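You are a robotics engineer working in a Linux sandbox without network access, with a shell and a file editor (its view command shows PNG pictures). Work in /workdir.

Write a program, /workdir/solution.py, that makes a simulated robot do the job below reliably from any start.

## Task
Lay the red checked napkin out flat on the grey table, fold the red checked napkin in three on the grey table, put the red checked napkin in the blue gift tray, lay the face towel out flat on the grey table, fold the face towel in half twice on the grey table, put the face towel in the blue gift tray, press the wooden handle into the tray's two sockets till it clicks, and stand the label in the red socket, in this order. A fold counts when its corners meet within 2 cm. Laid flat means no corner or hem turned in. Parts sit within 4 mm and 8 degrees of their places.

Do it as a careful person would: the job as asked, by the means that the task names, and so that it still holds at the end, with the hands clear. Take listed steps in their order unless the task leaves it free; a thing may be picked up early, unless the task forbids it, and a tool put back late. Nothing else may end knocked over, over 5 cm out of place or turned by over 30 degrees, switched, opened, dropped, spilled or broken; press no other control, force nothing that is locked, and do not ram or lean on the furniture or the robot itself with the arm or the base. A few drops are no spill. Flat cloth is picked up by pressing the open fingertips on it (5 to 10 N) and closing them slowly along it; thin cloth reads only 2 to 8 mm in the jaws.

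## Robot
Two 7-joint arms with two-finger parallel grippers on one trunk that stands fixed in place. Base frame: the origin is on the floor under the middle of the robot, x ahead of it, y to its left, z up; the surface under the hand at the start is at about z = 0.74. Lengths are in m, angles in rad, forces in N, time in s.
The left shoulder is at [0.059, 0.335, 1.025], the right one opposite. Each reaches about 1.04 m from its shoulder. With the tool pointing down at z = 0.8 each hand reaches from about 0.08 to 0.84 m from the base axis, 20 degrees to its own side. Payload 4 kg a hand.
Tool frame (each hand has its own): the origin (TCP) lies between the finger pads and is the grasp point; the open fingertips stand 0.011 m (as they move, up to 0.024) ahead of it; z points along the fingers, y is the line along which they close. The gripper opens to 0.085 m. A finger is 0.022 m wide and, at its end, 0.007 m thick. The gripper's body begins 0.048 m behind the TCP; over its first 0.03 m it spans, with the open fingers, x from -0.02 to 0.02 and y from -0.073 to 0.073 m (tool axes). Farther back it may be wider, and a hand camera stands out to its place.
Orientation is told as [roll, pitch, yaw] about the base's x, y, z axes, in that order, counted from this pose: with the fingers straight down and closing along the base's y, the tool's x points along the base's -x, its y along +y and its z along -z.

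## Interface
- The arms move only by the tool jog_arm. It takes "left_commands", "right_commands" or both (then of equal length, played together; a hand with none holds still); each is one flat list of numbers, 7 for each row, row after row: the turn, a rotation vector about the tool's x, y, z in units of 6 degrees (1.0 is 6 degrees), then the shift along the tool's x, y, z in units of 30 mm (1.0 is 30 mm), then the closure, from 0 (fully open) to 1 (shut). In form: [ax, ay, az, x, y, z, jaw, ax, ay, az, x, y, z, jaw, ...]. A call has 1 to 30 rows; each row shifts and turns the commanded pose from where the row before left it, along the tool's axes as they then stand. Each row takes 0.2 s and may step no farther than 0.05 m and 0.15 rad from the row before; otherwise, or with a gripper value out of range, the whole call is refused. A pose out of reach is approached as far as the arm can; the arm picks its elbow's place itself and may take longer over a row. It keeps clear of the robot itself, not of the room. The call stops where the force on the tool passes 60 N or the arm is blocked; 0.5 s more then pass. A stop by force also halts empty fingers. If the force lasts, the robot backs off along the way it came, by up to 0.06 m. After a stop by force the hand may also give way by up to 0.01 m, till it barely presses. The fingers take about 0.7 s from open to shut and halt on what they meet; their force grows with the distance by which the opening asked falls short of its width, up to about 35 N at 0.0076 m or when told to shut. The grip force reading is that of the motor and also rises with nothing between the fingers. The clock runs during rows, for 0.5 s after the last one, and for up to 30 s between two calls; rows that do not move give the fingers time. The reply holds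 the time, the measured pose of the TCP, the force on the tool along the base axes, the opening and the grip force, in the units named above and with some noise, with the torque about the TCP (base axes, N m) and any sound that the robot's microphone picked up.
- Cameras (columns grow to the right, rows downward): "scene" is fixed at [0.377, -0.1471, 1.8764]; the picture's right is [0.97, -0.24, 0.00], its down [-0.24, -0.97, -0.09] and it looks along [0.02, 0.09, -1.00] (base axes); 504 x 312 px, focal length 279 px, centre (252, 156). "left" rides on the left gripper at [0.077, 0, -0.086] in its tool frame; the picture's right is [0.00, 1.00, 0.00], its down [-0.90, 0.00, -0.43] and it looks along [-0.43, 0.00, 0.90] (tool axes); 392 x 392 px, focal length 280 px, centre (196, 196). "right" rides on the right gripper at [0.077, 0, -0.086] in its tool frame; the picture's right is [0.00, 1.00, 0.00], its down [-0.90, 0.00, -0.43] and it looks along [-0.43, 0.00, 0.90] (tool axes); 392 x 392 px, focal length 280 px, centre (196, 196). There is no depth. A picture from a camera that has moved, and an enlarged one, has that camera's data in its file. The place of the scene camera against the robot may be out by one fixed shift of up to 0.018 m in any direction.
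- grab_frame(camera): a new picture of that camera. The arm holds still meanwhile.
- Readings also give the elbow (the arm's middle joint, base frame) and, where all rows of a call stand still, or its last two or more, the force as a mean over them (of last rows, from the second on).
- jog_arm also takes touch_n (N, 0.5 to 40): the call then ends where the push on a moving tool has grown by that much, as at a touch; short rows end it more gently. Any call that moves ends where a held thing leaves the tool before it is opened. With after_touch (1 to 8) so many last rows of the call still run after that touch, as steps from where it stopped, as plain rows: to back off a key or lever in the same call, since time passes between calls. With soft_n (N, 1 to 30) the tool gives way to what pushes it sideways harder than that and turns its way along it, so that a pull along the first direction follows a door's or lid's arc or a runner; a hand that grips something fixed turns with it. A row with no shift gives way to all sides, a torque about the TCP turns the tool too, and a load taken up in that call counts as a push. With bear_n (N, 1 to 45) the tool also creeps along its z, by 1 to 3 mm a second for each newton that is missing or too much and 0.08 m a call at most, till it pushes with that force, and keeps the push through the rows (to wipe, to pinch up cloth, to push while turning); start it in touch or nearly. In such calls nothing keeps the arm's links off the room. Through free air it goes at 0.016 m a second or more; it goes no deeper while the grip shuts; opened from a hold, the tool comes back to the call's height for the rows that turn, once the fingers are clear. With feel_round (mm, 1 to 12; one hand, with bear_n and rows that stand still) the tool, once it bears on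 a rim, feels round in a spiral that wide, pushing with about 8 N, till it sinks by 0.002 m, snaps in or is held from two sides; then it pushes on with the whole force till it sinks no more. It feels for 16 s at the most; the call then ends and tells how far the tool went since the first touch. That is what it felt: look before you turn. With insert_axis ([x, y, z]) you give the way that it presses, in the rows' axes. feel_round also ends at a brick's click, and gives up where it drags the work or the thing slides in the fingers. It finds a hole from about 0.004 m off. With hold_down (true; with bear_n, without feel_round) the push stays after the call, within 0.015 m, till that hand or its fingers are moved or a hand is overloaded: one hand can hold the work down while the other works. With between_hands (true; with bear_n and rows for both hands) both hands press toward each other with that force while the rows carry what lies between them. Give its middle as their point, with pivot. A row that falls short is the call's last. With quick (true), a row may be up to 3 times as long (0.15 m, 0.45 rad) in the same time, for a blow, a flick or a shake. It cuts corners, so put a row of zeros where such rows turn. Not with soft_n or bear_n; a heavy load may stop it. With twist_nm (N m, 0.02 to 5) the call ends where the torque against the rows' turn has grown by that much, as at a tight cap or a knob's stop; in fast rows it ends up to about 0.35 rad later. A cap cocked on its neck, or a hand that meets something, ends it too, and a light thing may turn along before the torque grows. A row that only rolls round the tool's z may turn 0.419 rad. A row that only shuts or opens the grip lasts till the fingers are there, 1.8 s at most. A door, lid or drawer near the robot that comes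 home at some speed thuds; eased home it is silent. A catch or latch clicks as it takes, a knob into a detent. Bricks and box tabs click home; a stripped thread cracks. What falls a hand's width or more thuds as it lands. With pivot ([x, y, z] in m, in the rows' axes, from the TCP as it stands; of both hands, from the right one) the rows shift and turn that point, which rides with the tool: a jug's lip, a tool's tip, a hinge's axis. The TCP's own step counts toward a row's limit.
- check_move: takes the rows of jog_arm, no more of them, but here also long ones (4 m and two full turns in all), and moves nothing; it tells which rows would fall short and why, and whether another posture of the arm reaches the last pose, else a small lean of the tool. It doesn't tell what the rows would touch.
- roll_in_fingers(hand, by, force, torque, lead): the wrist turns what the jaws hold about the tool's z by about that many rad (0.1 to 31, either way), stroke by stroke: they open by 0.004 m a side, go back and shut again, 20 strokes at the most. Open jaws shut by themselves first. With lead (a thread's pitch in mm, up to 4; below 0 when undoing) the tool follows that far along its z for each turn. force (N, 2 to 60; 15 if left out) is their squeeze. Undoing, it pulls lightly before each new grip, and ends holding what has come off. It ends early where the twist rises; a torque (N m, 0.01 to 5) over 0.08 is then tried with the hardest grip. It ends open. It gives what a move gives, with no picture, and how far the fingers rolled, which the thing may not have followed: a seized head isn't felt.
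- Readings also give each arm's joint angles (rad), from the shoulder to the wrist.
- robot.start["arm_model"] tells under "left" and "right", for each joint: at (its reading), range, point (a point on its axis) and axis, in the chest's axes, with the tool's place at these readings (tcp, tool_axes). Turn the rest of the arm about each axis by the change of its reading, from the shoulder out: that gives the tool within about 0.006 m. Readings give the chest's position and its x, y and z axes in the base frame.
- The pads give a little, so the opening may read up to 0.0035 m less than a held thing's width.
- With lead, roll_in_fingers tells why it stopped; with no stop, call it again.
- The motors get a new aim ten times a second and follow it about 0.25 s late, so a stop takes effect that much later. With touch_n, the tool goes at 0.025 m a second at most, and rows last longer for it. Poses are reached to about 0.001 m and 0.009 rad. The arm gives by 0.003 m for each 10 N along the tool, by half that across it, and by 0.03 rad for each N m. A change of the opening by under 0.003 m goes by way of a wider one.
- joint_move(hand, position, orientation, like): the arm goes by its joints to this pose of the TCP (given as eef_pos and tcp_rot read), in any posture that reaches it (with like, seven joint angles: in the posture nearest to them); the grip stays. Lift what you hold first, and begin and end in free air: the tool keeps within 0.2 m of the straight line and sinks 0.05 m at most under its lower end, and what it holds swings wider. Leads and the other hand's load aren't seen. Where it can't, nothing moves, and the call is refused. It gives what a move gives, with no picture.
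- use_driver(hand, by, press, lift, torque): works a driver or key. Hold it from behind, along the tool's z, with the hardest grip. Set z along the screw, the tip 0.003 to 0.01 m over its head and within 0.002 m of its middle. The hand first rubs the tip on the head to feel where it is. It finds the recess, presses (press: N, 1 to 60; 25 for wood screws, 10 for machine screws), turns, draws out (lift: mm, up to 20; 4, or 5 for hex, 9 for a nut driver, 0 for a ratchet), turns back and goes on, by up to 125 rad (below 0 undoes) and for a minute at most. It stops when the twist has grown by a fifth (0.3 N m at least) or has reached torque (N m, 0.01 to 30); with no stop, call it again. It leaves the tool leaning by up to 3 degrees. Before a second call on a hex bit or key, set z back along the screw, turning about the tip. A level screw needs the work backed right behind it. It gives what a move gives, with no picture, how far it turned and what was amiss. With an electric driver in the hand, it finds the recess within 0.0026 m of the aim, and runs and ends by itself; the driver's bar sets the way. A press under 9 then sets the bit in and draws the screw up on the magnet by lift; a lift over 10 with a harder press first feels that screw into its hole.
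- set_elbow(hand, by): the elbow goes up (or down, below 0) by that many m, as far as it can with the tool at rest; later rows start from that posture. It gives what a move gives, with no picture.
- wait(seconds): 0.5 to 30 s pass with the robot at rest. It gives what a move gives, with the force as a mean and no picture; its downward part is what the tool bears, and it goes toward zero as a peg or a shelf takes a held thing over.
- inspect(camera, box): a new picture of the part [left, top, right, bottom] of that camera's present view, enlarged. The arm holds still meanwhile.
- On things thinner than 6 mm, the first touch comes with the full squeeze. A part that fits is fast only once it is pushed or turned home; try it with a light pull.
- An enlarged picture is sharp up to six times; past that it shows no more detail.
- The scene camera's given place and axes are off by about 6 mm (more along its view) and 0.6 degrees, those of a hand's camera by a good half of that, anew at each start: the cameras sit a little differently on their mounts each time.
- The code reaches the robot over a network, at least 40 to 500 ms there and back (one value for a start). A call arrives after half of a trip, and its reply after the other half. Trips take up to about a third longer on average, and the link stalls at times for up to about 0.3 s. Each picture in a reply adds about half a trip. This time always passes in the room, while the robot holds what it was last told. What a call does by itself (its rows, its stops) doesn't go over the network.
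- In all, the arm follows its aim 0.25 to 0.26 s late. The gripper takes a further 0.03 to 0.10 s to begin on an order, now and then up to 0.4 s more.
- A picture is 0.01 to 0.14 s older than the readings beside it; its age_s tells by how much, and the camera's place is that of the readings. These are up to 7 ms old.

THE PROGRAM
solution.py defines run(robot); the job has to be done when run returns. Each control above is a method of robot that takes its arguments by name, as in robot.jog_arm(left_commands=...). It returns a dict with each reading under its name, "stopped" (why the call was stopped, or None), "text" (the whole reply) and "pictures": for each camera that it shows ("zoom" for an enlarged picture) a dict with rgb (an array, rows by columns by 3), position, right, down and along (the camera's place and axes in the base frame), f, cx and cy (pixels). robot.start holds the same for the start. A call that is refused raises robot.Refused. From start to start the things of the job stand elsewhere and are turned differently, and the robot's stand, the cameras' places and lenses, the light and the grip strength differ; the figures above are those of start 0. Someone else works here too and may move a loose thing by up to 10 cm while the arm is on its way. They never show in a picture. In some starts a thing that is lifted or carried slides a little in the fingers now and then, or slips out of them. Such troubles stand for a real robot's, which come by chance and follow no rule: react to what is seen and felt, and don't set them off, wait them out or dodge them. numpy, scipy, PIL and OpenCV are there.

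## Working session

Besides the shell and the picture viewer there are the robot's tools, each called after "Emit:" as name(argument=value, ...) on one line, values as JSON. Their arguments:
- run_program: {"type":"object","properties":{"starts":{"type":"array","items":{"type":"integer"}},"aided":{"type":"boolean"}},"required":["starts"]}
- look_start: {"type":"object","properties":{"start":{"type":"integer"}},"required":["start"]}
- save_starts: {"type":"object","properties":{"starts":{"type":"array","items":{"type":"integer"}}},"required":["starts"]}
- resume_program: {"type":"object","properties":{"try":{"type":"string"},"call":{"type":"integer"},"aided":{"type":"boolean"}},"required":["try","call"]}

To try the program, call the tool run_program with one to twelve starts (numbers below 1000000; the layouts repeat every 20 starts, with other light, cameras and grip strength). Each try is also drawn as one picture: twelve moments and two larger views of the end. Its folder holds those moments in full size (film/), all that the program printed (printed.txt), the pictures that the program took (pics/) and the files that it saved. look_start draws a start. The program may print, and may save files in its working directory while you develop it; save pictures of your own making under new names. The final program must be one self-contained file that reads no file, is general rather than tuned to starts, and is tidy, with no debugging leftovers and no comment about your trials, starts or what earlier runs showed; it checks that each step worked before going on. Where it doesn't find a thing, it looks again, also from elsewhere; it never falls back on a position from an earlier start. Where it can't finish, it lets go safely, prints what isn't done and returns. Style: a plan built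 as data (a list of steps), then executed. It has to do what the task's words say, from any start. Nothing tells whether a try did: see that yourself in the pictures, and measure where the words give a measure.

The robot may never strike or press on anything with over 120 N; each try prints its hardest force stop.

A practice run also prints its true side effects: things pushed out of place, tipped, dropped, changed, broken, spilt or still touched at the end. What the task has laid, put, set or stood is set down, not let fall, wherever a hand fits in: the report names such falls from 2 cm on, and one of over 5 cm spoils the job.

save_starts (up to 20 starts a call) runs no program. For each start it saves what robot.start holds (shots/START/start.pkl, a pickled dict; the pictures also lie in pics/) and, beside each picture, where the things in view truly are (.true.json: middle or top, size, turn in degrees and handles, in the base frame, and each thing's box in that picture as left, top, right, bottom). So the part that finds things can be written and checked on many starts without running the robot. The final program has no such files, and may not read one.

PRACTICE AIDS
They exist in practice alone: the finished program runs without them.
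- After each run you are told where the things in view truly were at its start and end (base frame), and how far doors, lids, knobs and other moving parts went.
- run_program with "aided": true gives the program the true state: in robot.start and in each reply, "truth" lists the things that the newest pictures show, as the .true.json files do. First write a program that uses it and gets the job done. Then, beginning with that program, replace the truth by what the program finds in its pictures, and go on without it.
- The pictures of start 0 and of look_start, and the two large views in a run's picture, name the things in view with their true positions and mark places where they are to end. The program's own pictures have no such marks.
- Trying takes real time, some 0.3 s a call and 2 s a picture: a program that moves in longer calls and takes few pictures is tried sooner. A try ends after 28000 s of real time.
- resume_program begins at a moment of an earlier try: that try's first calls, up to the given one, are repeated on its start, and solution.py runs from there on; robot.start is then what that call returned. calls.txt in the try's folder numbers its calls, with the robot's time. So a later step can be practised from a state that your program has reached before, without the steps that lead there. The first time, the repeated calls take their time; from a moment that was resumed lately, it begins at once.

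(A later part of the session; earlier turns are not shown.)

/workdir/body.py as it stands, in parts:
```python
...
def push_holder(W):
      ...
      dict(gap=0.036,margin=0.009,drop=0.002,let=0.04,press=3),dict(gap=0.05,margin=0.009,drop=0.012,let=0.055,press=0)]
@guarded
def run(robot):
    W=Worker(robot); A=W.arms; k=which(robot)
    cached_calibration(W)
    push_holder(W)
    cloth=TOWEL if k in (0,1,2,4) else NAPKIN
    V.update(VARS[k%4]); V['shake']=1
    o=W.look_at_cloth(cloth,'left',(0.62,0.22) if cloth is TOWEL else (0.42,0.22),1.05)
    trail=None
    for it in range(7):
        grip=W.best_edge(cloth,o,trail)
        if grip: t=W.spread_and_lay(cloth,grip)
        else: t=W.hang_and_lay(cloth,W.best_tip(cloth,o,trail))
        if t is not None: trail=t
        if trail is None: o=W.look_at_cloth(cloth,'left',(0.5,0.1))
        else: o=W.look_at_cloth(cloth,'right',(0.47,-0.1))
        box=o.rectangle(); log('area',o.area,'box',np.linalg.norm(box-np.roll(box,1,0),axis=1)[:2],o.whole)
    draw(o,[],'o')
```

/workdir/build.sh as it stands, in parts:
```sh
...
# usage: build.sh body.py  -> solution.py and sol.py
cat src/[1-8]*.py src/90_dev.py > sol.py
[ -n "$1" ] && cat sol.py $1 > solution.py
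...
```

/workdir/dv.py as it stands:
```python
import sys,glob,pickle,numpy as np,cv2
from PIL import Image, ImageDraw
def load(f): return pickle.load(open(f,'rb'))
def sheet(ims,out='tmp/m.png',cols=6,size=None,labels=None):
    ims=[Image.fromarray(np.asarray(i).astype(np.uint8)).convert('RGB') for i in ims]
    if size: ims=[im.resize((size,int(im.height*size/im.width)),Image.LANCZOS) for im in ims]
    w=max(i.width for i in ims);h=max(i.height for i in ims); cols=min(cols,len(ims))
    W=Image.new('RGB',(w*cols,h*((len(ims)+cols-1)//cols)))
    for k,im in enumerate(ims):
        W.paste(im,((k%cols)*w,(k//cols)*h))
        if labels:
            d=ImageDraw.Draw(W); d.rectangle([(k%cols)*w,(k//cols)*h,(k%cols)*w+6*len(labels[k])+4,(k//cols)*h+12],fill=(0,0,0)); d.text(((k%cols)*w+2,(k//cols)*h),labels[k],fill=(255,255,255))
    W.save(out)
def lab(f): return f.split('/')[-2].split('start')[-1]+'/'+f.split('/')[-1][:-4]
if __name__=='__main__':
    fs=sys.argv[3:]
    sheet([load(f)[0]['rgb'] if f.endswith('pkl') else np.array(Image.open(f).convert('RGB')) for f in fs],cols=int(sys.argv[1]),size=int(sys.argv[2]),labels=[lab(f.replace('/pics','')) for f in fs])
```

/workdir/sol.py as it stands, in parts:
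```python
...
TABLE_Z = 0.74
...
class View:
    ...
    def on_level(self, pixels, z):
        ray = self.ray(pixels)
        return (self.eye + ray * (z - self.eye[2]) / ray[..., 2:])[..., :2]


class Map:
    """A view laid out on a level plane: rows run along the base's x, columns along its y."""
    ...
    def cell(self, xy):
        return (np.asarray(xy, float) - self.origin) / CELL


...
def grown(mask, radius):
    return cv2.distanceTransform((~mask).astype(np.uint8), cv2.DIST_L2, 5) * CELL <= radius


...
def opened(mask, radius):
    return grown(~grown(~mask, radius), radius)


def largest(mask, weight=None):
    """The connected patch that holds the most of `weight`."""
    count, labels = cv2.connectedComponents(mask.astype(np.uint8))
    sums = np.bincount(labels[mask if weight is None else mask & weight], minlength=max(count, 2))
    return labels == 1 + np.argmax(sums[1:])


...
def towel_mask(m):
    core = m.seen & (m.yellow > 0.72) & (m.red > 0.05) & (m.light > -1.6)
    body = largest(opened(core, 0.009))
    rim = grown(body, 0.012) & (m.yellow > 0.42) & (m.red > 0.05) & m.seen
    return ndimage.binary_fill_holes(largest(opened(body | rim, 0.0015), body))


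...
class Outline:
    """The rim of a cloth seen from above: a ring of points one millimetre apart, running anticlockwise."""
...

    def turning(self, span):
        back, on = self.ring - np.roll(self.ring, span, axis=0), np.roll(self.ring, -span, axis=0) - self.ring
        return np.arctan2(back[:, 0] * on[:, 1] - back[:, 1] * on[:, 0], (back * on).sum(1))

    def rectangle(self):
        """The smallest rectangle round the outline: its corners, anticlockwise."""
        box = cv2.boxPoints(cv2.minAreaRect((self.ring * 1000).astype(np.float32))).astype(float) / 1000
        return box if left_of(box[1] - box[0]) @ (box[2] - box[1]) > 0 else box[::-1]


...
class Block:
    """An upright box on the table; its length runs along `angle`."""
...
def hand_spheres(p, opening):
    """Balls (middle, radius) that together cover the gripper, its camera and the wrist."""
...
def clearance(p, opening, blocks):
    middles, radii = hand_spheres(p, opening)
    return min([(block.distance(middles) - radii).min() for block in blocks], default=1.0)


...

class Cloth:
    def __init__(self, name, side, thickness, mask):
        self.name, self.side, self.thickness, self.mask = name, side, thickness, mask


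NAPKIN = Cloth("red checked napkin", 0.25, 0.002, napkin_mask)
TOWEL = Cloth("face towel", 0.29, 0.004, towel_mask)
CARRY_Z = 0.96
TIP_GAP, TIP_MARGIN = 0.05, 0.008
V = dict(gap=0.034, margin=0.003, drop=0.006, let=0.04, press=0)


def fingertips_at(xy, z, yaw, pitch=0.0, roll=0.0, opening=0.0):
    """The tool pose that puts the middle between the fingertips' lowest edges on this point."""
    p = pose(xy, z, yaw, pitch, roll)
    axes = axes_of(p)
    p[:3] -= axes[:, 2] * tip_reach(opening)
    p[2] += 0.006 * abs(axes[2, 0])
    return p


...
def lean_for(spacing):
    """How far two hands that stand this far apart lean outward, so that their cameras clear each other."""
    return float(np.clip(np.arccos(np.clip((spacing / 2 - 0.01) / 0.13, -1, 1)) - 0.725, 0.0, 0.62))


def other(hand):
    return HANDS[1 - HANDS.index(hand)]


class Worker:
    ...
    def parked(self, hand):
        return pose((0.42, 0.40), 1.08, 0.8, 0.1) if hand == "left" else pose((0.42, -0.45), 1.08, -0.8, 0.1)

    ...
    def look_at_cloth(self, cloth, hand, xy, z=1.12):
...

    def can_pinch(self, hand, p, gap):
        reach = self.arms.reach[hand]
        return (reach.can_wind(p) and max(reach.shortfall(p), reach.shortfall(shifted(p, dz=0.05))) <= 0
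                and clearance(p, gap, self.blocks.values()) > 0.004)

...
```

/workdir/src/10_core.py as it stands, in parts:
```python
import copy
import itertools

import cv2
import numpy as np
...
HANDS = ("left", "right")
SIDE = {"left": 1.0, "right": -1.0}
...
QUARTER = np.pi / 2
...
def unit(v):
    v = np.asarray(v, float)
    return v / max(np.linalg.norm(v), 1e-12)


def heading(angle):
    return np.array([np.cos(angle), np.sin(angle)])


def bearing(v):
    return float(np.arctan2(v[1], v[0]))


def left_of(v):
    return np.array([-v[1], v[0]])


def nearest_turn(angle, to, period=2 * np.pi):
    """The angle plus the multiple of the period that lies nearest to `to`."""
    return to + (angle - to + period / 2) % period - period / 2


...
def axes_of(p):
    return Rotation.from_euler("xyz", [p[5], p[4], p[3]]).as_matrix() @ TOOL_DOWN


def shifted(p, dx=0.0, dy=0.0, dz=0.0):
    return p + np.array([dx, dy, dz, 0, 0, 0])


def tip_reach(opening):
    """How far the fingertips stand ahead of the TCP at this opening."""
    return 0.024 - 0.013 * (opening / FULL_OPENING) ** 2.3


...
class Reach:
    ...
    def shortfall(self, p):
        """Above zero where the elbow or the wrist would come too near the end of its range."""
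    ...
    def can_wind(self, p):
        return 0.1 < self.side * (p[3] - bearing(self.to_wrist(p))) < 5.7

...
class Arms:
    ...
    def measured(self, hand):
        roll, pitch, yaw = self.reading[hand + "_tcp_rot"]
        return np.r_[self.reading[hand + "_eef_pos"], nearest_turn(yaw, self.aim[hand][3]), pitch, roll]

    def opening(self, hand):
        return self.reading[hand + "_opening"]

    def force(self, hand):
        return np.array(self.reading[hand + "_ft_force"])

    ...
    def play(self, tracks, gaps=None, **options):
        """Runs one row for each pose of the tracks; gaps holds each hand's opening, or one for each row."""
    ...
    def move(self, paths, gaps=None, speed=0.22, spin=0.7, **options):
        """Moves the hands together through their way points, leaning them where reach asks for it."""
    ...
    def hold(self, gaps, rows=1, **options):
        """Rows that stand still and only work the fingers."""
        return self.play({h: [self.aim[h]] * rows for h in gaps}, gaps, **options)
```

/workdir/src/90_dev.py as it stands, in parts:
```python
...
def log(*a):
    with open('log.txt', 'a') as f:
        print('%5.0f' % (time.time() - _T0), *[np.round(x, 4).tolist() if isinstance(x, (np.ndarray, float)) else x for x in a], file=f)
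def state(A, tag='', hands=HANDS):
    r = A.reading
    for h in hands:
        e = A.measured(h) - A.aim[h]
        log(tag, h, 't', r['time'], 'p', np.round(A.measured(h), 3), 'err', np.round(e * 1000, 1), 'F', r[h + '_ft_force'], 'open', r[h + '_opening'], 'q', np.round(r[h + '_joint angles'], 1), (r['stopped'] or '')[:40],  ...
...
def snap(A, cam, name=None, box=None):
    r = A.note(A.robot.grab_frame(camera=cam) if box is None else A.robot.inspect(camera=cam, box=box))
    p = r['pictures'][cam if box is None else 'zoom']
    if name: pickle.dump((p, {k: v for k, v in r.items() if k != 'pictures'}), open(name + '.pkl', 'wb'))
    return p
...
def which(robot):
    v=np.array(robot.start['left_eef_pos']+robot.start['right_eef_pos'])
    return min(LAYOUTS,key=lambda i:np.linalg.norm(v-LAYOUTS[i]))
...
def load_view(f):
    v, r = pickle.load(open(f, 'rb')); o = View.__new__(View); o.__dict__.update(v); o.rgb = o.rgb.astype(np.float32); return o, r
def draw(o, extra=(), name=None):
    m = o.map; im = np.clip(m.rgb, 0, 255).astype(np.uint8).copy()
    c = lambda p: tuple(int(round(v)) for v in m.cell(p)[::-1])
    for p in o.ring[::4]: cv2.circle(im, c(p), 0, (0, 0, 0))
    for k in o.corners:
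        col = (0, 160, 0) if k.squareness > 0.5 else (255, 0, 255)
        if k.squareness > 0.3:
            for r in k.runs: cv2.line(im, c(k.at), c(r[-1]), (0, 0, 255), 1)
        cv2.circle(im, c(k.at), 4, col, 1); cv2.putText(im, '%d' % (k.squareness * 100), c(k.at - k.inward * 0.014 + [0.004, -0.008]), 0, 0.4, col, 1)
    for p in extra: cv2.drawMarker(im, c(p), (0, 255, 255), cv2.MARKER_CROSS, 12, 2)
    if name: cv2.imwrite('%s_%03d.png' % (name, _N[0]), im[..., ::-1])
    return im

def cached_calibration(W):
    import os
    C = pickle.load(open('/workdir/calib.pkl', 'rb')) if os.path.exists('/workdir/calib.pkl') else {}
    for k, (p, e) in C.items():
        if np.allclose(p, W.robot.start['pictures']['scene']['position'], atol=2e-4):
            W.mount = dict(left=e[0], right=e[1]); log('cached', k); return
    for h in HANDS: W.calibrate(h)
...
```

View /workdir/tmp/m.png

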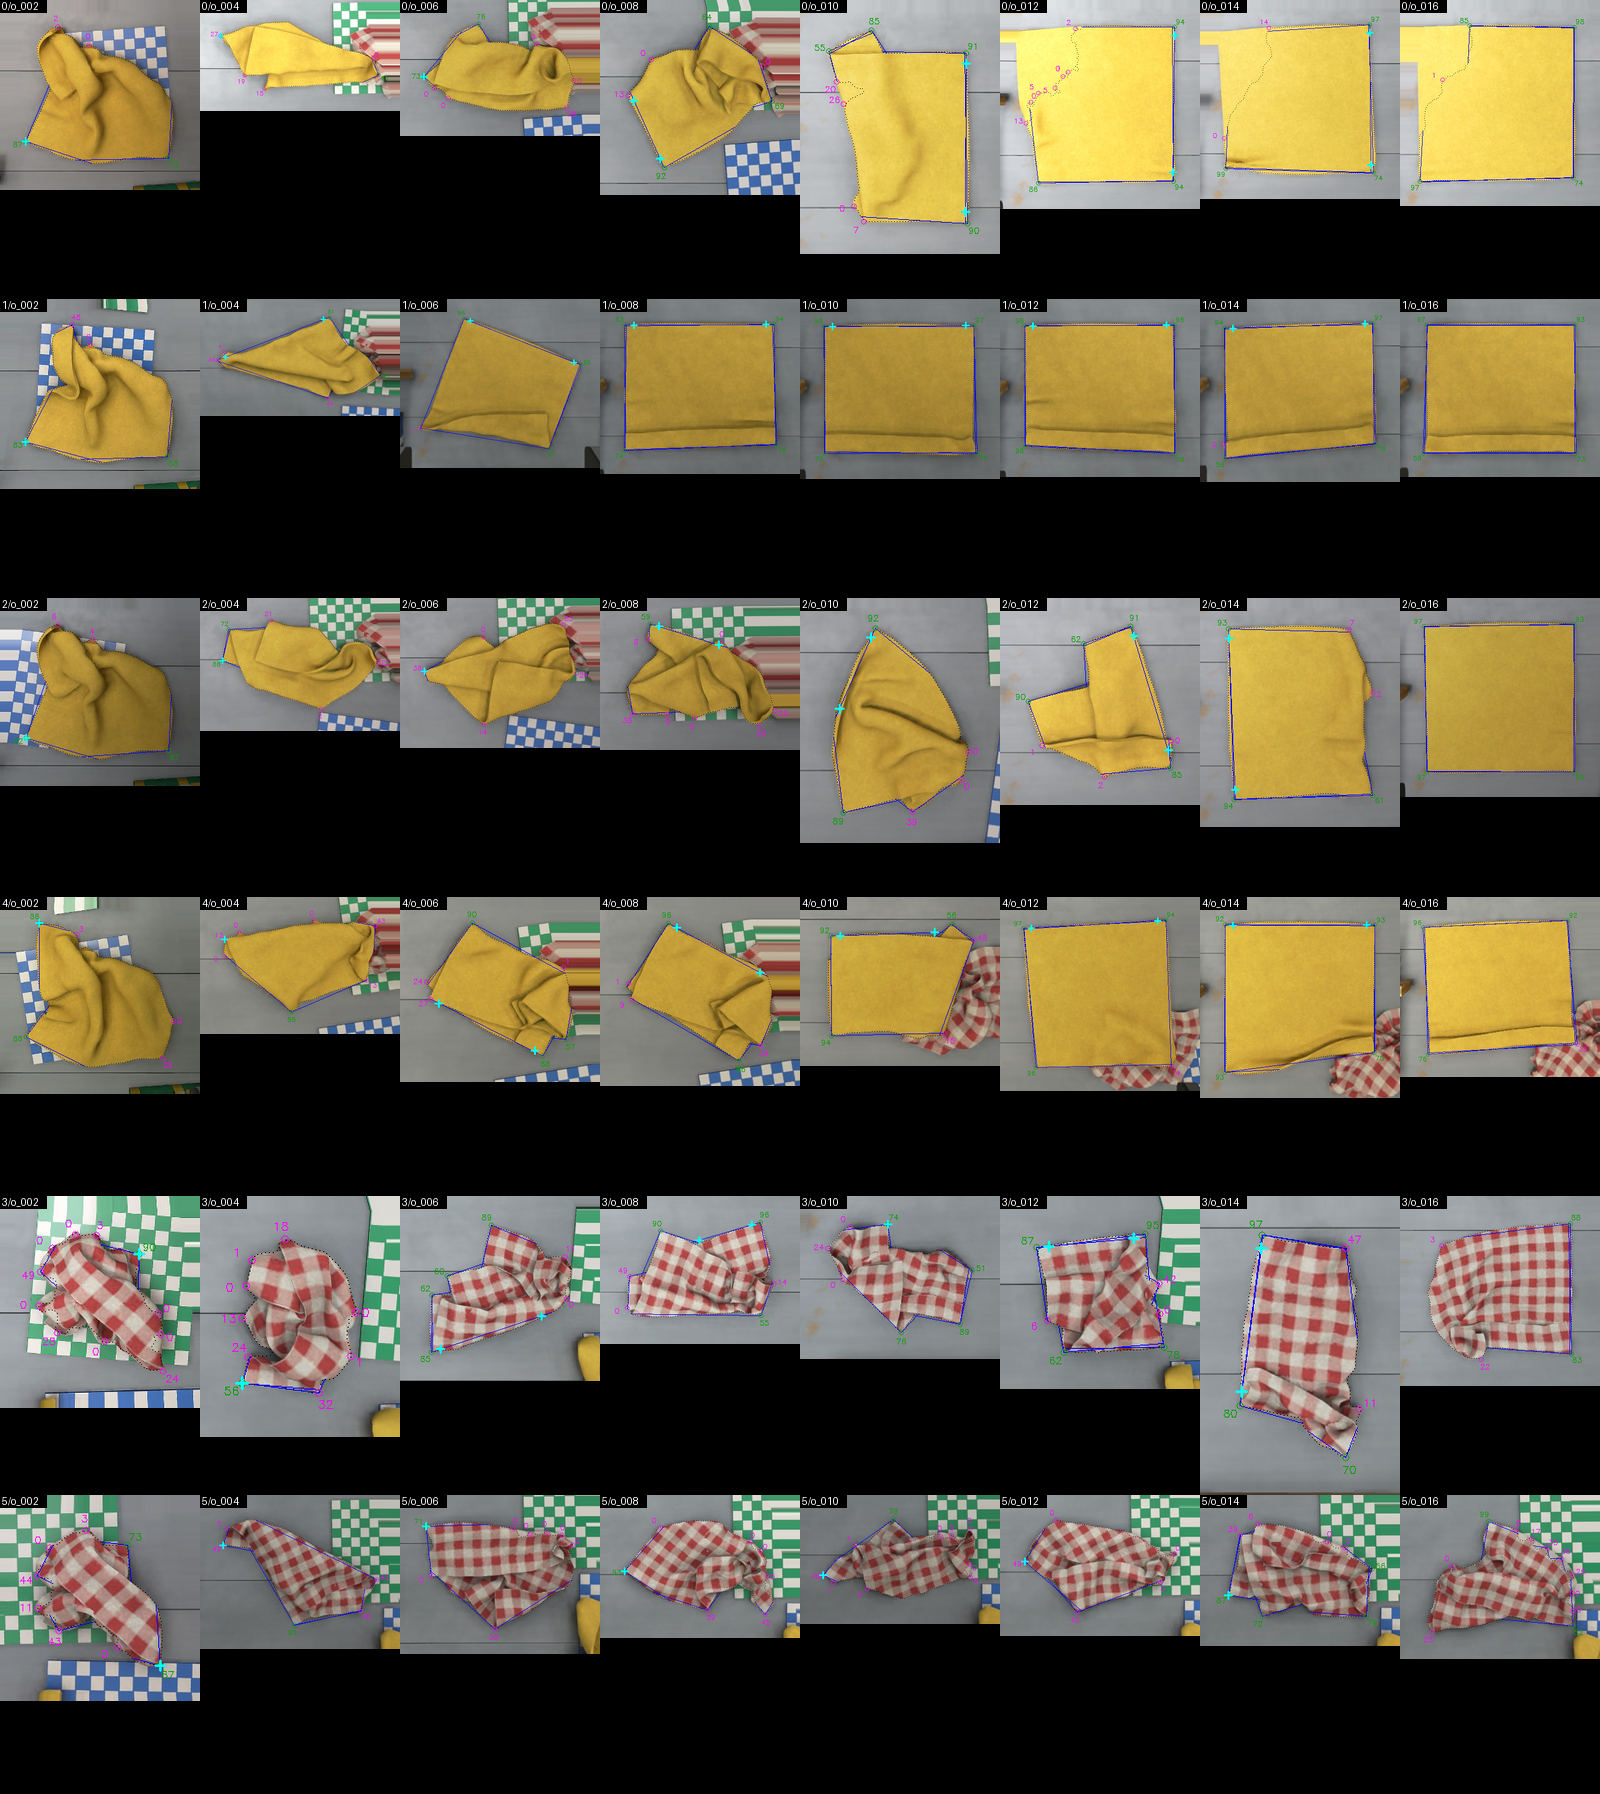

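```bash
cd /workdir && python3 dv.py 8 200 runs/013_start{6,7,8,9,10,11}/o_*.png; cp tmp/m.png tmp/a.png; python3 - <<'EOF'
from dv import *
import json
ims=[];labs=[]
for s in (3,6,9,11):
    for f in sorted(glob.glob(f'runs/013_start{s}/pics/*_scene.png'))[2:]:
        j=json.load(open(f[:-3]+'json')); A=np.array([j['right'],j['down'],j['along']]); l=A@(np.array([0.38,-0.18,0.97])-j['position']); u=np.array([j['cx'],j['cy']])+j['f']*l[:2]/l[2]
        ims.append(np.array(Image.open(f).convert('RGB').crop((int(u[0]-65),int(u[1]-65),int(u[0]+65),int(u[1]+65))))); labs.append(f'{s}/'+f[-13:-10])
sheet(ims,cols=7,size=230,labels=labs)
EOF
```

```text
(no output)
```

View /workdir/tmp/a.png

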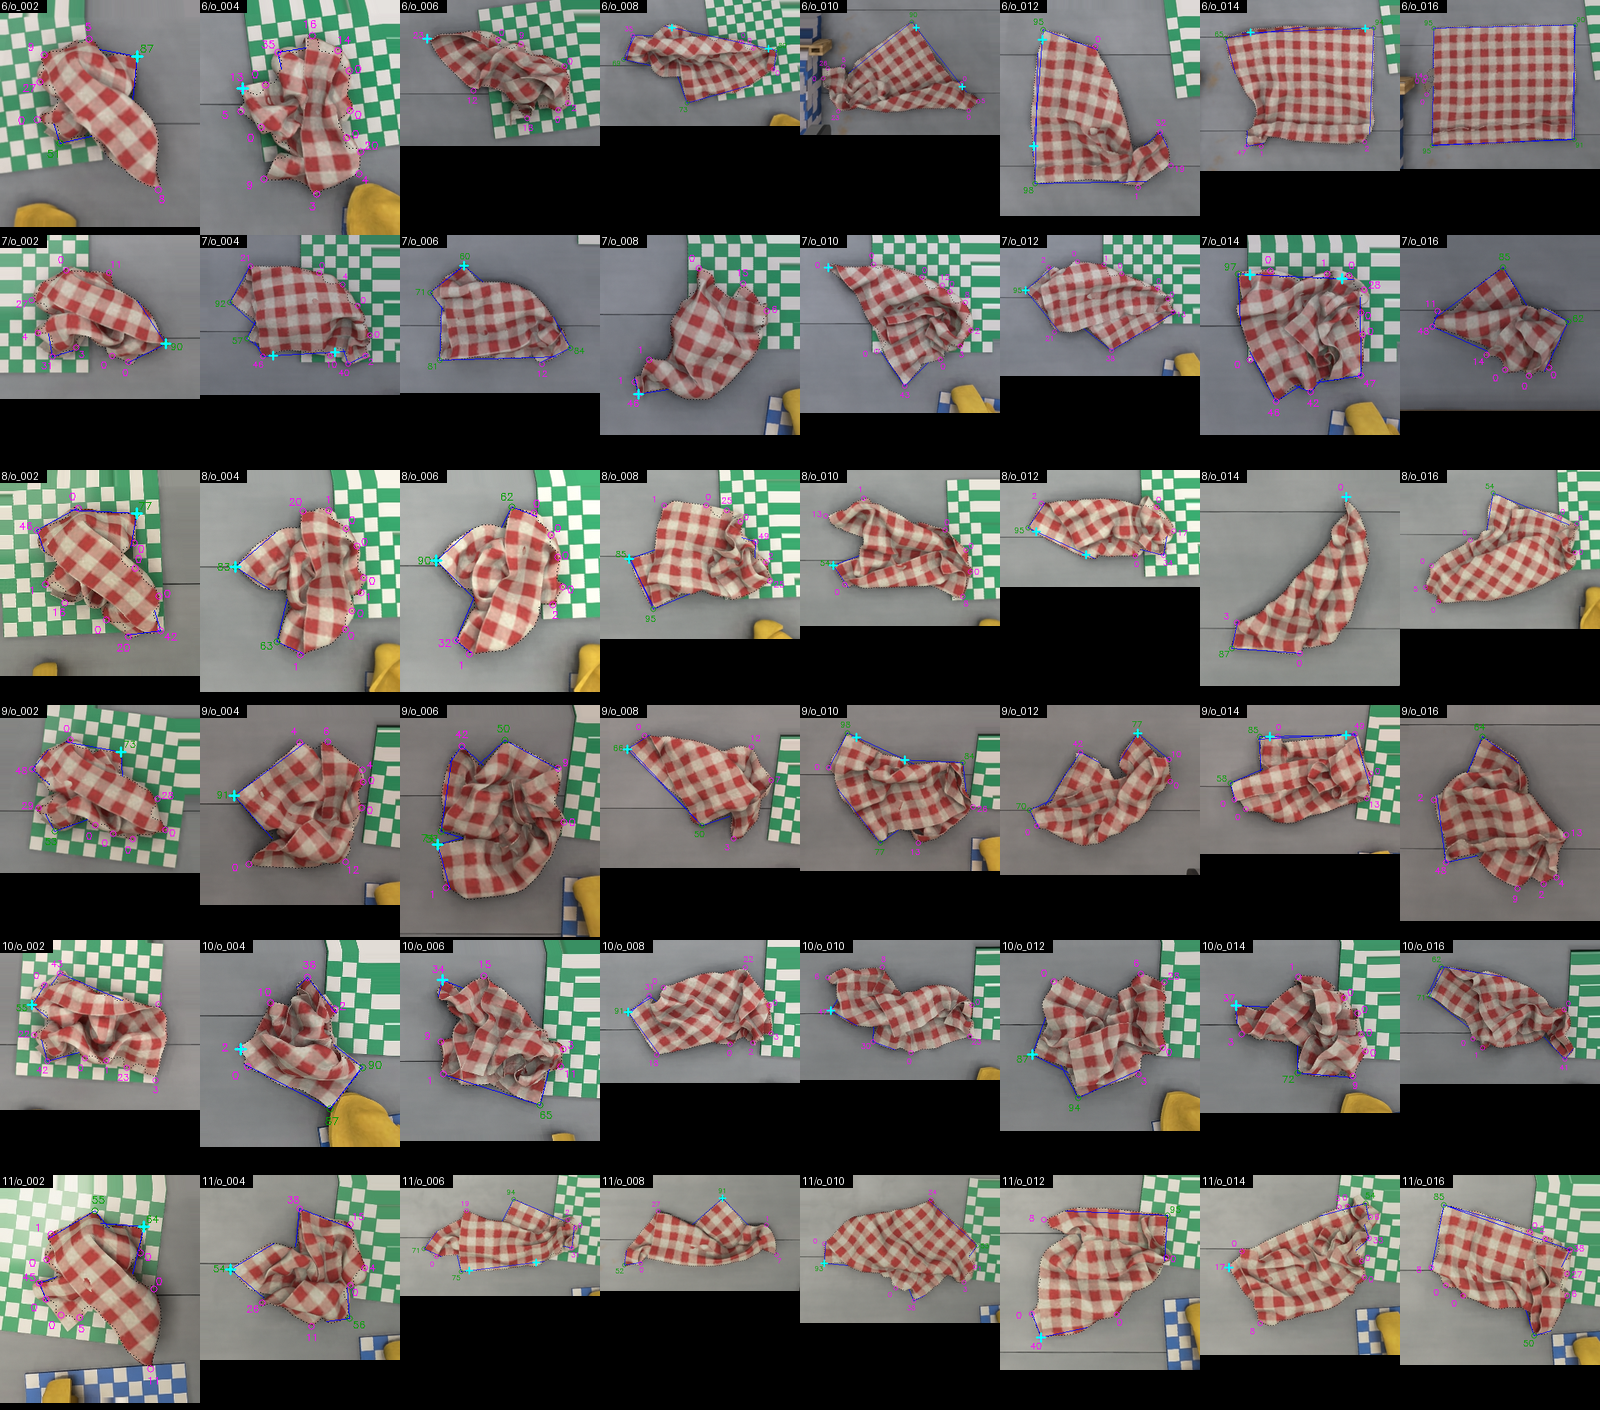

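View /workdir/tmp/m.png

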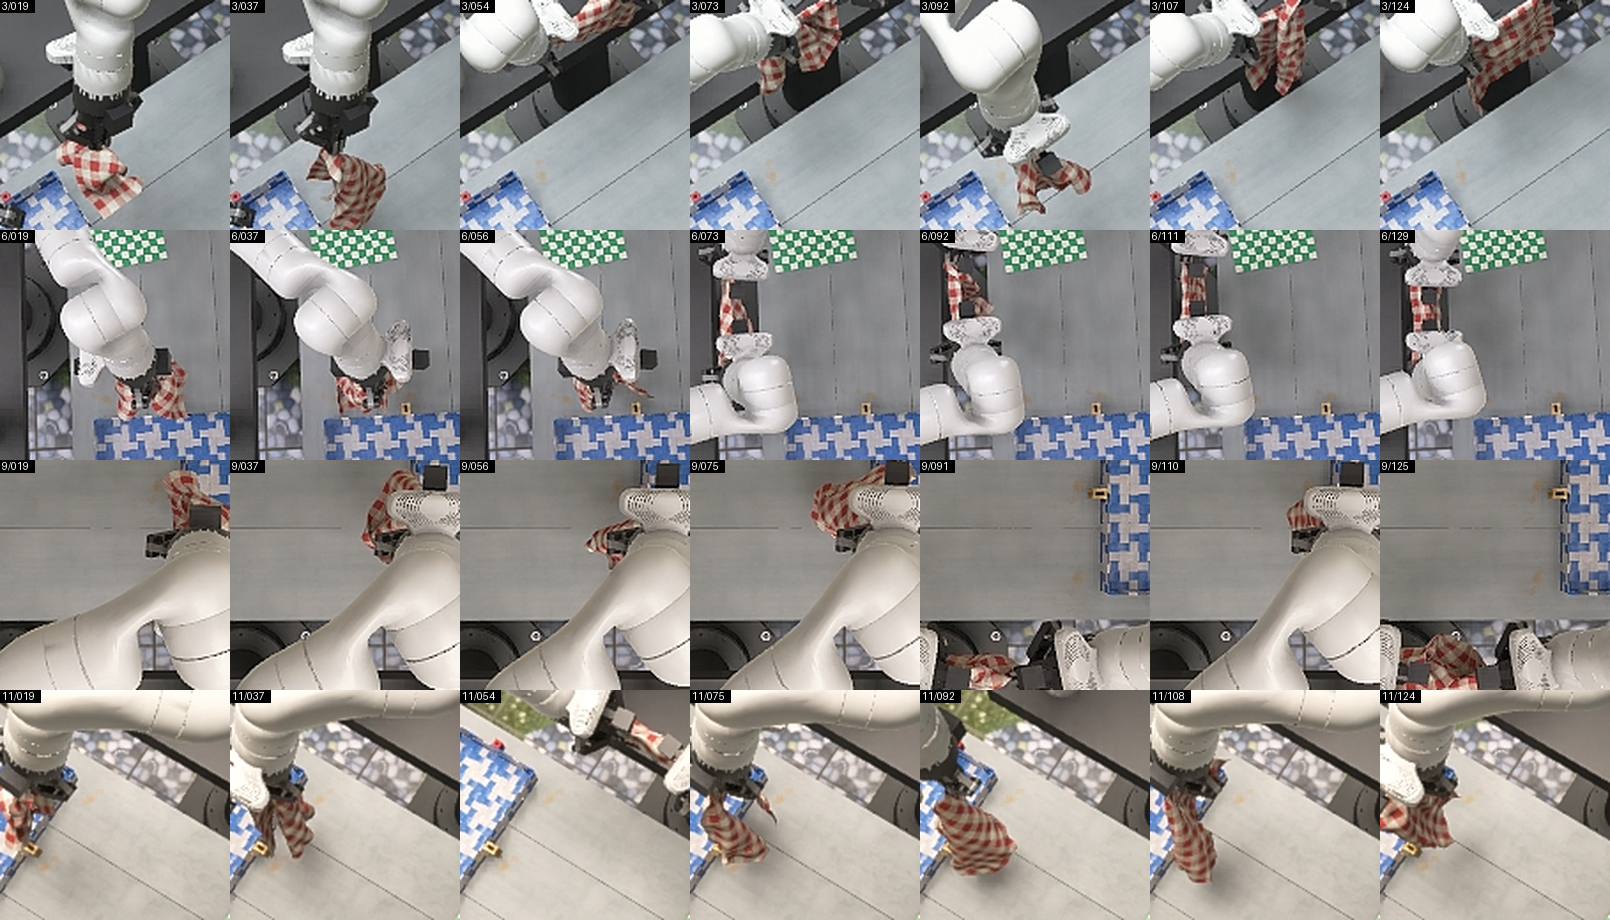

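```bash
cd /workdir && python3 - <<'EOF'
s=open('src/30_outline.py').read()
s=s.replace('''    core = m.seen & (m.yellow > 0.72) & (m.red > 0.05) & (m.light > -1.6)
    body = largest(opened(core, 0.009))
    rim = grown(body, 0.012) & (m.yellow > 0.42) & (m.red > 0.05) & m.seen
''','''    glare = m.rgb[..., 0] > 240
    core = m.seen & (m.yellow > np.where(glare, 0.45, 0.72)) & (glare | (m.red > 0.05)) & (m.light > -1.6)
    body = largest(opened(core, 0.009))
    rim = grown(body, 0.012) & (m.yellow > 0.42) & (glare | (m.red > 0.05)) & m.seen
''')
s=s.replace('''    def turning(''','''    def along_checks(self, start, way, length, inward):
        """From 0 to 1: how well the check pattern beside this stretch of the rim runs along with it."""
        along, across = np.meshgrid(np.arange(0.004, length - 0.003, 0.001), np.arange(0.004, 0.02, 0.001))
        cells = self.map.cell(start + along[..., None] * way + across[..., None] * inward)
        red = ndimage.gaussian_filter(ndimage.map_coordinates(self.map.red, np.moveaxis(cells, -1, 0), order=1), 1.2)
        slope = np.gradient(red, axis=1) + 1j * np.gradient(red, axis=0)
        fit = (np.abs(slope) ** 2 * np.cos(4 * np.angle(slope))).sum() / ((np.abs(slope) ** 2).sum() + 1e-9)
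        return float(np.clip((fit - 0.15) / 0.5, 0.05, 1))

    def turning(''')
open('src/30_outline.py','w').write(s)

s=open('src/50_cloth.py').read()
a=s.index('class Cloth:'); b=s.index('def fingertips_at')
s=s[:a]+'''class Cloth:
    def __init__(self, name, side, thickness, gap, margin, mask, checked):
        self.name, self.side, self.thickness, self.mask, self.checked = name, side, thickness, mask, checked
        self.gap, self.margin = gap, margin


NAPKIN = Cloth("red checked napkin", 0.25, 0.002, 0.024, 0.005, napkin_mask, True)
TOWEL = Cloth("face towel", 0.277, 0.004, 0.032, 0.006, towel_mask, False)
CARRY_Z = 0.96
V = dict(press=0, shake=0)
Bite = namedtuple("Bite", "at inward")                       # a point of the rim, and the way into the cloth
Grip = namedtuple("Grip", "poses gap middle turn spacing way")


'''+s[b:]
a=s.index('    def can_pinch(')
s=s[:a]+'''    def pinch_poses(self, cloth, hand, bite, yaw, gap):
        """The poses with this yaw, upright ones first, in which the hand can pinch the rim here."""
        reach, spot = self.arms.reach[hand], bite.at + bite.inward * (gap / 2 + cloth.margin)
        poses = [fingertips_at(spot, TABLE_Z + cloth.thickness, yaw, pitch, opening=gap) for pitch in (0, 0.15, -0.15, 0.3, -0.3, 0.45, -0.45, 0.6, -0.6)]
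        return [p for p in poses if reach.can_wind(p) and max(reach.shortfall(p), reach.shortfall(shifted(p, dz=0.05))) <= 0
                and clearance(p, gap, self.blocks.values()) > 0.004]

    def one_hand_grip(self, cloth, bite, gap):
        """The easiest hand and pose to pinch the rim here with fingers that close across it, or None."""
        options = []
        for hand in HANDS:
            for way in (1, -1):
                yaw = nearest_turn(bearing(bite.inward) + way * QUARTER, SIDE[hand] * 2.2)
                for p in self.pinch_poses(cloth, hand, bite, yaw, gap)[:1]:
                    cost = 3 * abs(p[4]) + 0.15 * abs(yaw) - SIDE[hand] * (p[1] + 0.1) * 3
                    options.append((cost, Grip({hand: p}, gap, p[:2], 0, 0, way)))
        return min(options, key=lambda o: o[0])[1] if options else None

    def two_hand_grip(self, cloth, bites, gap):
        """The easiest poses for two hands to pinch the rim at these two places, or None."""
        options = []
        for order, way in itertools.product((bites, bites[::-1]), (1, -1)):
            left, right = (b.at + b.inward * (gap / 2 + cloth.margin) for b in order)
            turn = nearest_turn(bearing(left - right) - QUARTER, 0)
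            askew = [nearest_turn(bearing(-way * b.inward) - turn, 0) for b in order]
            if abs(turn) > 1.95:
                continue
            choices = [self.pinch_poses(cloth, h, b, turn + SIDE[h] * QUARTER + a, gap) for h, b, a in zip(HANDS, order, askew)]
            for p, q in sorted(itertools.product(*choices), key=lambda pq: pq[0][4] ** 2 + pq[1][4] ** 2):
                if hands_apart(p, q, gap) > 0.015:
                    cost = abs(p[4]) + abs(q[4]) + 0.3 * abs(turn) + np.abs(askew).sum()
                    options.append((cost, Grip(dict(left=p, right=q), gap, (left + right) / 2, turn, np.linalg.norm(left - right), way)))
                    break
        return min(options, key=lambda o: o[0])[1] if options else None

    def pair(self, middle, z, turn, spacing, twists=(0, 0)):
        """Poses for two hands side by side that lean away from each other; their fingers close along `turn`."""
        poses = {}
        for hand, twist in zip(HANDS, twists):
            lean = lean_for(spacing)
            pitch, roll = np.arctan(np.tan(lean) * np.cos(twist)), np.arcsin(np.sin(lean) * np.sin(twist))
            poses[hand] = fingertips_at(middle + SIDE[hand] * spacing / 2 * heading(turn + QUARTER), z,
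                                        turn + SIDE[hand] * QUARTER + twist, pitch, roll)
        return poses

    def carry(self, stations, **options):
        poses = [self.pair(np.array(s[0]), *s[1:]) for s in stations]
        return self.arms.move({h: [p[h] for p in poses] for h in HANDS}, **options)

    def holding(self, hand):
        return self.arms.gap[hand] < 0.001 and self.arms.opening(hand) > 0.0006

    def pinch(self, grip, force=7.0):
        """Presses the open fingertips on the cloth, closes them along it and tells whether they hold it."""
        arms, spots = self.arms, grip.poses
        gaps = {h: grip.gap for h in spots}
        paths = {h: [shifted(p, dz=max(CARRY_Z - p[2], 0.1)), shifted(p, dz=0.012)] for h, p in spots.items()}
        for hand in HANDS:
            paths.setdefault(hand, [self.parked(hand)] * 2)
        arms.move(paths, gaps)
        arms.move({h: shifted(p, dz=-0.002) for h, p in spots.items()}, speed=0.02, touch_n=4)
        arms.hold(gaps, 3, bear_n=force)
        state(arms, 'touch', list(spots))
        arms.hold({h: np.linspace(grip.gap, 0, 5)[1:] for h in spots}, 4, bear_n=force)
        state(arms, 'shut', list(spots))
        arms.move({h: shifted(arms.aim[h], dz=0.03) for h in spots}, speed=0.05)
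        state(arms, 'lifted', list(spots))
        return all(self.holding(h) for h in spots)

    def let_go(self, hands):
        arms = self.arms
        arms.hold({h: 0.04 for h in hands})
        arms.move({h: shifted(arms.aim[h], dz=max(0.0, 0.88 - arms.aim[h][2])) for h in hands})

    def shake(self, hands, way):
        if V['shake']:
            self.arms.play({h: [shifted(self.arms.aim[h], *(way * d)) for d in (0.05, -0.05, 0.05, -0.05, 0.05, 0, 0, 0)] for h in hands}, quick=True)

    def lay_by_tip(self, cloth, hand, yaw):
        """Lets the cloth hang from this hand, shakes it out and draws it along the table."""
        arms = self.arms
        here = arms.aim[hand]
        length = cloth.side * 1.41 - 0.015
        start = fingertips_at((0.44, -0.24), TABLE_Z + length + 0.025, yaw)
        arms.move({hand: [shifted(here, dz=np.clip(start[2] - here[2], 0, 0.15)),
                          np.r_[here[:2] * 0.7 + start[:2] * 0.3, start[2], here[3] * 0.7 + yaw * 0.3, 0, 0], start]}, speed=0.18)
        state(arms, 'hang', [hand])
        if self.holding(hand):
            self.shake([hand], np.array([0.6, 0.8]))
        if self.holding(hand):
            arms.move({hand: [fingertips_at((0.44, -0.22 + length * np.sin(t)), TABLE_Z + 0.014 + (length + 0.01) * (1 - t / QUARTER), yaw)
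                              for t in np.linspace(0, QUARTER, 6)[1:]]}, speed=0.14)
        held = self.holding(hand)
        self.let_go([hand])
        return np.array([0.0, -1.0]) if held else None

    def hang_and_lay(self, cloth, grip):
        hand, = grip.poses
        if not self.pinch(grip):
            return self.let_go([hand])
        return self.lay_by_tip(cloth, hand, 0.0 if grip.way > 0 else SIDE[hand] * np.pi)

    def spread_and_lay(self, cloth, grip, stretch):
        """Lifts the cloth by two points of its rim, spreads it and draws it out over the table."""
        arms = self.arms
        if not self.pinch(grip):
            return self.let_go(HANDS)
        spacing, top = grip.spacing, TABLE_Z + cloth.side + 0.06
        twists = np.array([grip.poses[h][3] - grip.turn - SIDE[h] * QUARTER for h in HANDS])
        centre = np.array([0.47, -0.125])
        self.carry([(grip.middle + (centre - grip.middle) * t * t, TABLE_Z + 0.1 + (top - TABLE_Z - 0.1) * min(1, 1.5 * t),
                     grip.turn * (1 - t), spacing, twists * (1 - t)) for t in np.linspace(0, 1, 7)], speed=0.18)
        if stretch and all(self.holding(h) for h in HANDS):
            self.carry([(centre, top, 0, s) for s in np.linspace(spacing, cloth.side * 1.12, 5)[1:]], speed=0.025, touch_n=3)
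            tips = [arms.measured(h)[:3] + axes_of(arms.measured(h))[:, 2] * tip_reach(0) for h in HANDS]
            log('stretched', spacing, np.linalg.norm(tips[0] - tips[1]), arms.force('left'), arms.force('right'), str(arms.reading['stopped'])[:60])
            spacing = max(spacing, np.linalg.norm(tips[0] - tips[1]) - 0.008)
            if spacing > cloth.side * 1.03:
                arms.hold({"right": 0.04})
            else:
                self.carry([(centre, top, 0, spacing)])
                self.shake(HANDS, np.array([1.0, 0]))
        state(arms, 'hang')
        snap(arms, 'scene')
        held = [h for h in HANDS if self.holding(h)]
        if len(held) == 2:
            y, end = centre[1], centre[0] + grip.way * (cloth.side / 2 - 0.01)
            if grip.way > 0:
                way = [(0.25, top - TABLE_Z), (0.26, 0.16), (0.36, 0.08), (end - 0.06, 0.04), (end, 0.02)]
            else:
                way = [(0.69 + (end - 0.69) * np.sin(t), 0.02 + (cloth.side - 0.01) * (1 - t / QUARTER)) for t in np.linspace(0, QUARTER, 6)]
                way = [(0.69, top - TABLE_Z)] + way
            way += [(end, cloth.thickness + 0.005)]
            self.carry([((x, y), TABLE_Z + z, 0, spacing) for x, z in way], speed=0.13)
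            state(arms, 'down')
            held = [h for h in HANDS if self.holding(h)]
        if len(held) == 1 and arms.aim[held[0]][2] > TABLE_Z + 0.06:
            hand, = held
            arms.move({other(hand): self.parked(other(hand))})
            return self.lay_by_tip(cloth, hand, 0.0)
        if V['press'] and len(held) == 2:
            arms.hold({h: 0 for h in HANDS}, 3, bear_n=V['press'])
            arms.hold({h: np.linspace(0, grip.gap, 4)[1:] for h in HANDS}, 3)
            arms.move({h: shifted(arms.aim[h], dz=0.12) for h in HANDS})
        else:
            self.let_go(HANDS)
        return np.array([-grip.way, 0.0]) if len(held) == 2 else None

    def choices(self, cloth, outline, trail):
        """Ways to take the cloth up, each with its worth: (worth, bites, whether to stretch it)."""
        def hem(corner, k, length):
            inward = left_of(corner.ways[k]) * (1, -1)[k]
            return outline.along_checks(corner.at, corner.ways[k], max(length, 0.02), inward) if cloth.checked else 0.85

        corners, found = outline.corners, []
        trust = {}
        for c in corners:
            lag = 0.1 if trail is None else (outline.ring @ trail).max() - c.at @ trail
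            trust[c] = c.squareness * np.sqrt(hem(c, 0, min(c.lengths[0], 0.045)) * hem(c, 1, min(c.lengths[1], 0.045)))
            trust[c] *= 1.0 if lag < 0.025 else 0.85
            sticks_out = (outline.middle - c.at) @ c.inward / cloth.side
            found.append((0.1 * trust[c] + 0.04 * sticks_out + 0.1 * max(0, 1 - lag / 0.05), [Bite(c.at, c.inward)], False))
        for c in corners:
            for k, (run, length) in enumerate(zip(c.runs, c.lengths)):
                if 0.11 < length < cloth.side + 0.02:
                    way = unit(run[-1] - c.at)
                    inward = left_of(way) * (1, -1)[k]
                    partner = max([trust[d] for d in corners if np.linalg.norm(d.at - run[-1]) < 0.02], default=0)
                    share = min(length / cloth.side, 1)
                    worth = np.sqrt(trust[c] * hem(c, k, length)) * (0.1 + 0.6 * share + 0.5 * partner * share ** 4)
                    found.append((worth, [Bite(c.at + way * d, inward) for d in (0.015, length - 0.015)], share < 0.96))
        for c, d in itertools.combinations(corners, 2):
            if 0.09 < np.linalg.norm(c.at - d.at) < cloth.side * 1.03:
                found.append((0.6 * trust[c] * trust[d], [Bite(c.at, c.inward), Bite(d.at, d.inward)], True))
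        return sorted(found, key=lambda f: -f[0])

    def unfold_once(self, cloth, outline, trail, gap):
        for worth, bites, stretch in self.choices(cloth, outline, trail):
            grip = self.two_hand_grip(cloth, bites, gap) if len(bites) == 2 else self.one_hand_grip(cloth, bites[0], gap)
            log('choice', worth, [np.round(b.at, 3).tolist() for b in bites], stretch, grip and (round(grip.turn, 2), grip.way))
            if grip:
                draw(outline, [b.at + b.inward * d for b in bites for d in (0, 0.02)], 'o')
                return self.spread_and_lay(cloth, grip, stretch) if len(bites) == 2 else self.hang_and_lay(cloth, grip)
'''
open('src/50_cloth.py','w').write(s)
s=open('src/40_room.py').read()
s+='''

def hands_apart(p, q, opening):
    (middles_p, radii), (middles_q, _) = hand_spheres(p, opening), hand_spheres(q, opening)
    return (np.linalg.norm(middles_p[:, None] - middles_q, axis=-1) - radii[:, None] - radii).min()
'''
open('src/40_room.py','w').write(s)
s=open('src/10_core.py').read()
s=s.replace("import itertools\n","import itertools\nfrom collections import namedtuple\n")
open('src/10_core.py','w').write(s)
s=open('src/90_dev.py').read()
s=s.replace("cv2.drawMarker(im, c(p), (0, 255, 255), cv2.MARKER_CROSS, 12, 2)","cv2.circle(im, c(p), 3, (0, 255, 255), -1)")
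open('src/90_dev.py','w').write(s)
s=open('body.py').read()
s=s[:s.index('VARS=')]+'''@guarded
def run(robot):
    W=Worker(robot); A=W.arms; k=which(robot)
    cached_calibration(W)
    push_holder(W)
    cloth=TOWEL if k in (0,1,2) else NAPKIN
    V['shake']=k%2; V['press']=3*(k//2%2)
    if cloth is NAPKIN: cloth.gap=(0.02,0.024,0.028)[k%3]
    else: cloth.gap=(0.026,0.03,0.034)[k%3]
    o=W.look_at_cloth(cloth,'left',(0.62,0.22) if cloth is TOWEL else (0.42,0.22),1.05)
    trail=None; more=0
    for it in range(7):
        t=W.unfold_once(cloth,o,trail,cloth.gap+more)
        more=0 if t is not None else more+0.006
        if t is not None: trail=t
        if trail is None: o=W.look_at_cloth(cloth,'left',(0.5,0.1))
        else: o=W.look_at_cloth(cloth,'right',(0.46,-0.08))
        box=o.rectangle(); log('area',o.area,'box',np.linalg.norm(box-np.roll(box,1,0),axis=1)[:2],o.whole)
    draw(o,[],'o')
'''
open('body.py','w').write(s)
EOF
./build.sh body.py; cat > t10.py <<'EOF'
from sol import *
import sol,glob,pickle,sys
from dv import sheet
class R: start=pickle.load(open('shots/3/start.pkl','rb'))
W=Worker(R); ims=[]; labs=[]
W.blocks={'t':Block((0.492,-0.415),0,0.37,0.246,0.797),'h':Block((0.76,-0.11),QUARTER,0.313,0.05,0.89)}
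def outline_of(f,cloth):
    v,r=load_view(f); c=v.on_level([[0,0],[391,0],[0,391],[391,391]],0.742)
    m=Map(v,TABLE_Z+cloth.thickness,(c[:,0].min(),min(c[:,0].max(),0.85)),(c[:,1].min(),c[:,1].max())); return Outline(m,cloth.mask(m))
if __name__=='__main__':
  for f in sys.argv[2:]:
    cloth=NAPKIN if sys.argv[1]=='n' else TOWEL
    o=outline_of(f,cloth)
    for worth,bites,st in W.choices(cloth,o,np.array([0,-1.])):
        g=W.two_hand_grip(cloth,bites,cloth.gap) if len(bites)==2 else W.one_hand_grip(cloth,bites[0],cloth.gap)
        if g: break
    ims.append(draw(o,[b.at+b.inward*d for b in bites for d in (0,0.02)])); labs.append('%s %.2f %.1f %d'%(f[9:-4],worth,g.turn,g.way))
  sheet(ims,cols=8,size=220,labels=labs)
EOF
python3 t10.py n runs/009_start{3,6,9,12,18}/v0{04,06,08}.pkl runs/013_start{3,5,8,9}/v0{04,06,08,10}.pkl && python3 mock.py 3 runs/009_start18/v00[468].pkl runs/009_start12/v00[46].pkl; tail -n 3 /tmp/mock/log.txt | cut -c1-200; grep -E "choice|stretch" /tmp/mock/log.txt
```

```text
    3 hang right t 0.0 p [0.47, -0.265, 1.074, -1.571, -0.0, 0.0] err [0.1, 0.0, 0.1, -0.0, -0.0, 0.0] F [0.6, 0.0, 0.2] open 0.04 q [-0.0, 0.4, -0.7, 1.5, 0.2, 1.4, 2.5]  
    3 hang left t 0.0 p [0.44, -0.24, 1.126, -0.0, -0.171, -0.259] err [-0.0, -0.0, -0.0, -0.0, -0.0, 0.0] F [0.0, -0.1, -0.1] open 0.002 q [-0.0, 0.5, -0.6, 1.3, 0.3, 1.4, 2.6]  
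    3 area 0.0196 box [0.117, 0.2464] True
    0 choice 0.0382 [[0.448, 0.13]] False (0, 1)
    1 choice 0.1881 [[0.362, -0.166], [0.358, -0.077]] True (0.04, -1)
    1 stretched 0.0894 0.28 [0.0, -0.1, -0.1] [0.6, 0.0, 0.2] None
    1 choice 0.1236 [[0.422, -0.173]] False (0, -1)
    2 choice 0.144 [[0.437, -0.09]] False (0, -1)
    2 choice 0.148 [[0.399, -0.127]] False (0, -1)
    2 choice 0.2127 [[0.477, -0.198], [0.415, -0.133]] True (0.76, -1)
    2 stretched 0.0895 0.28 [0.0, -0.1, -0.1] [0.6, 0.0, 0.2] None
    3 choice 0.188 [[0.362, -0.166], [0.358, -0.077]] True (0.04, -1)
    3 stretched 0.0894 0.28 [0.0, -0.1, -0.1] [0.6, 0.0, 0.2] None
```

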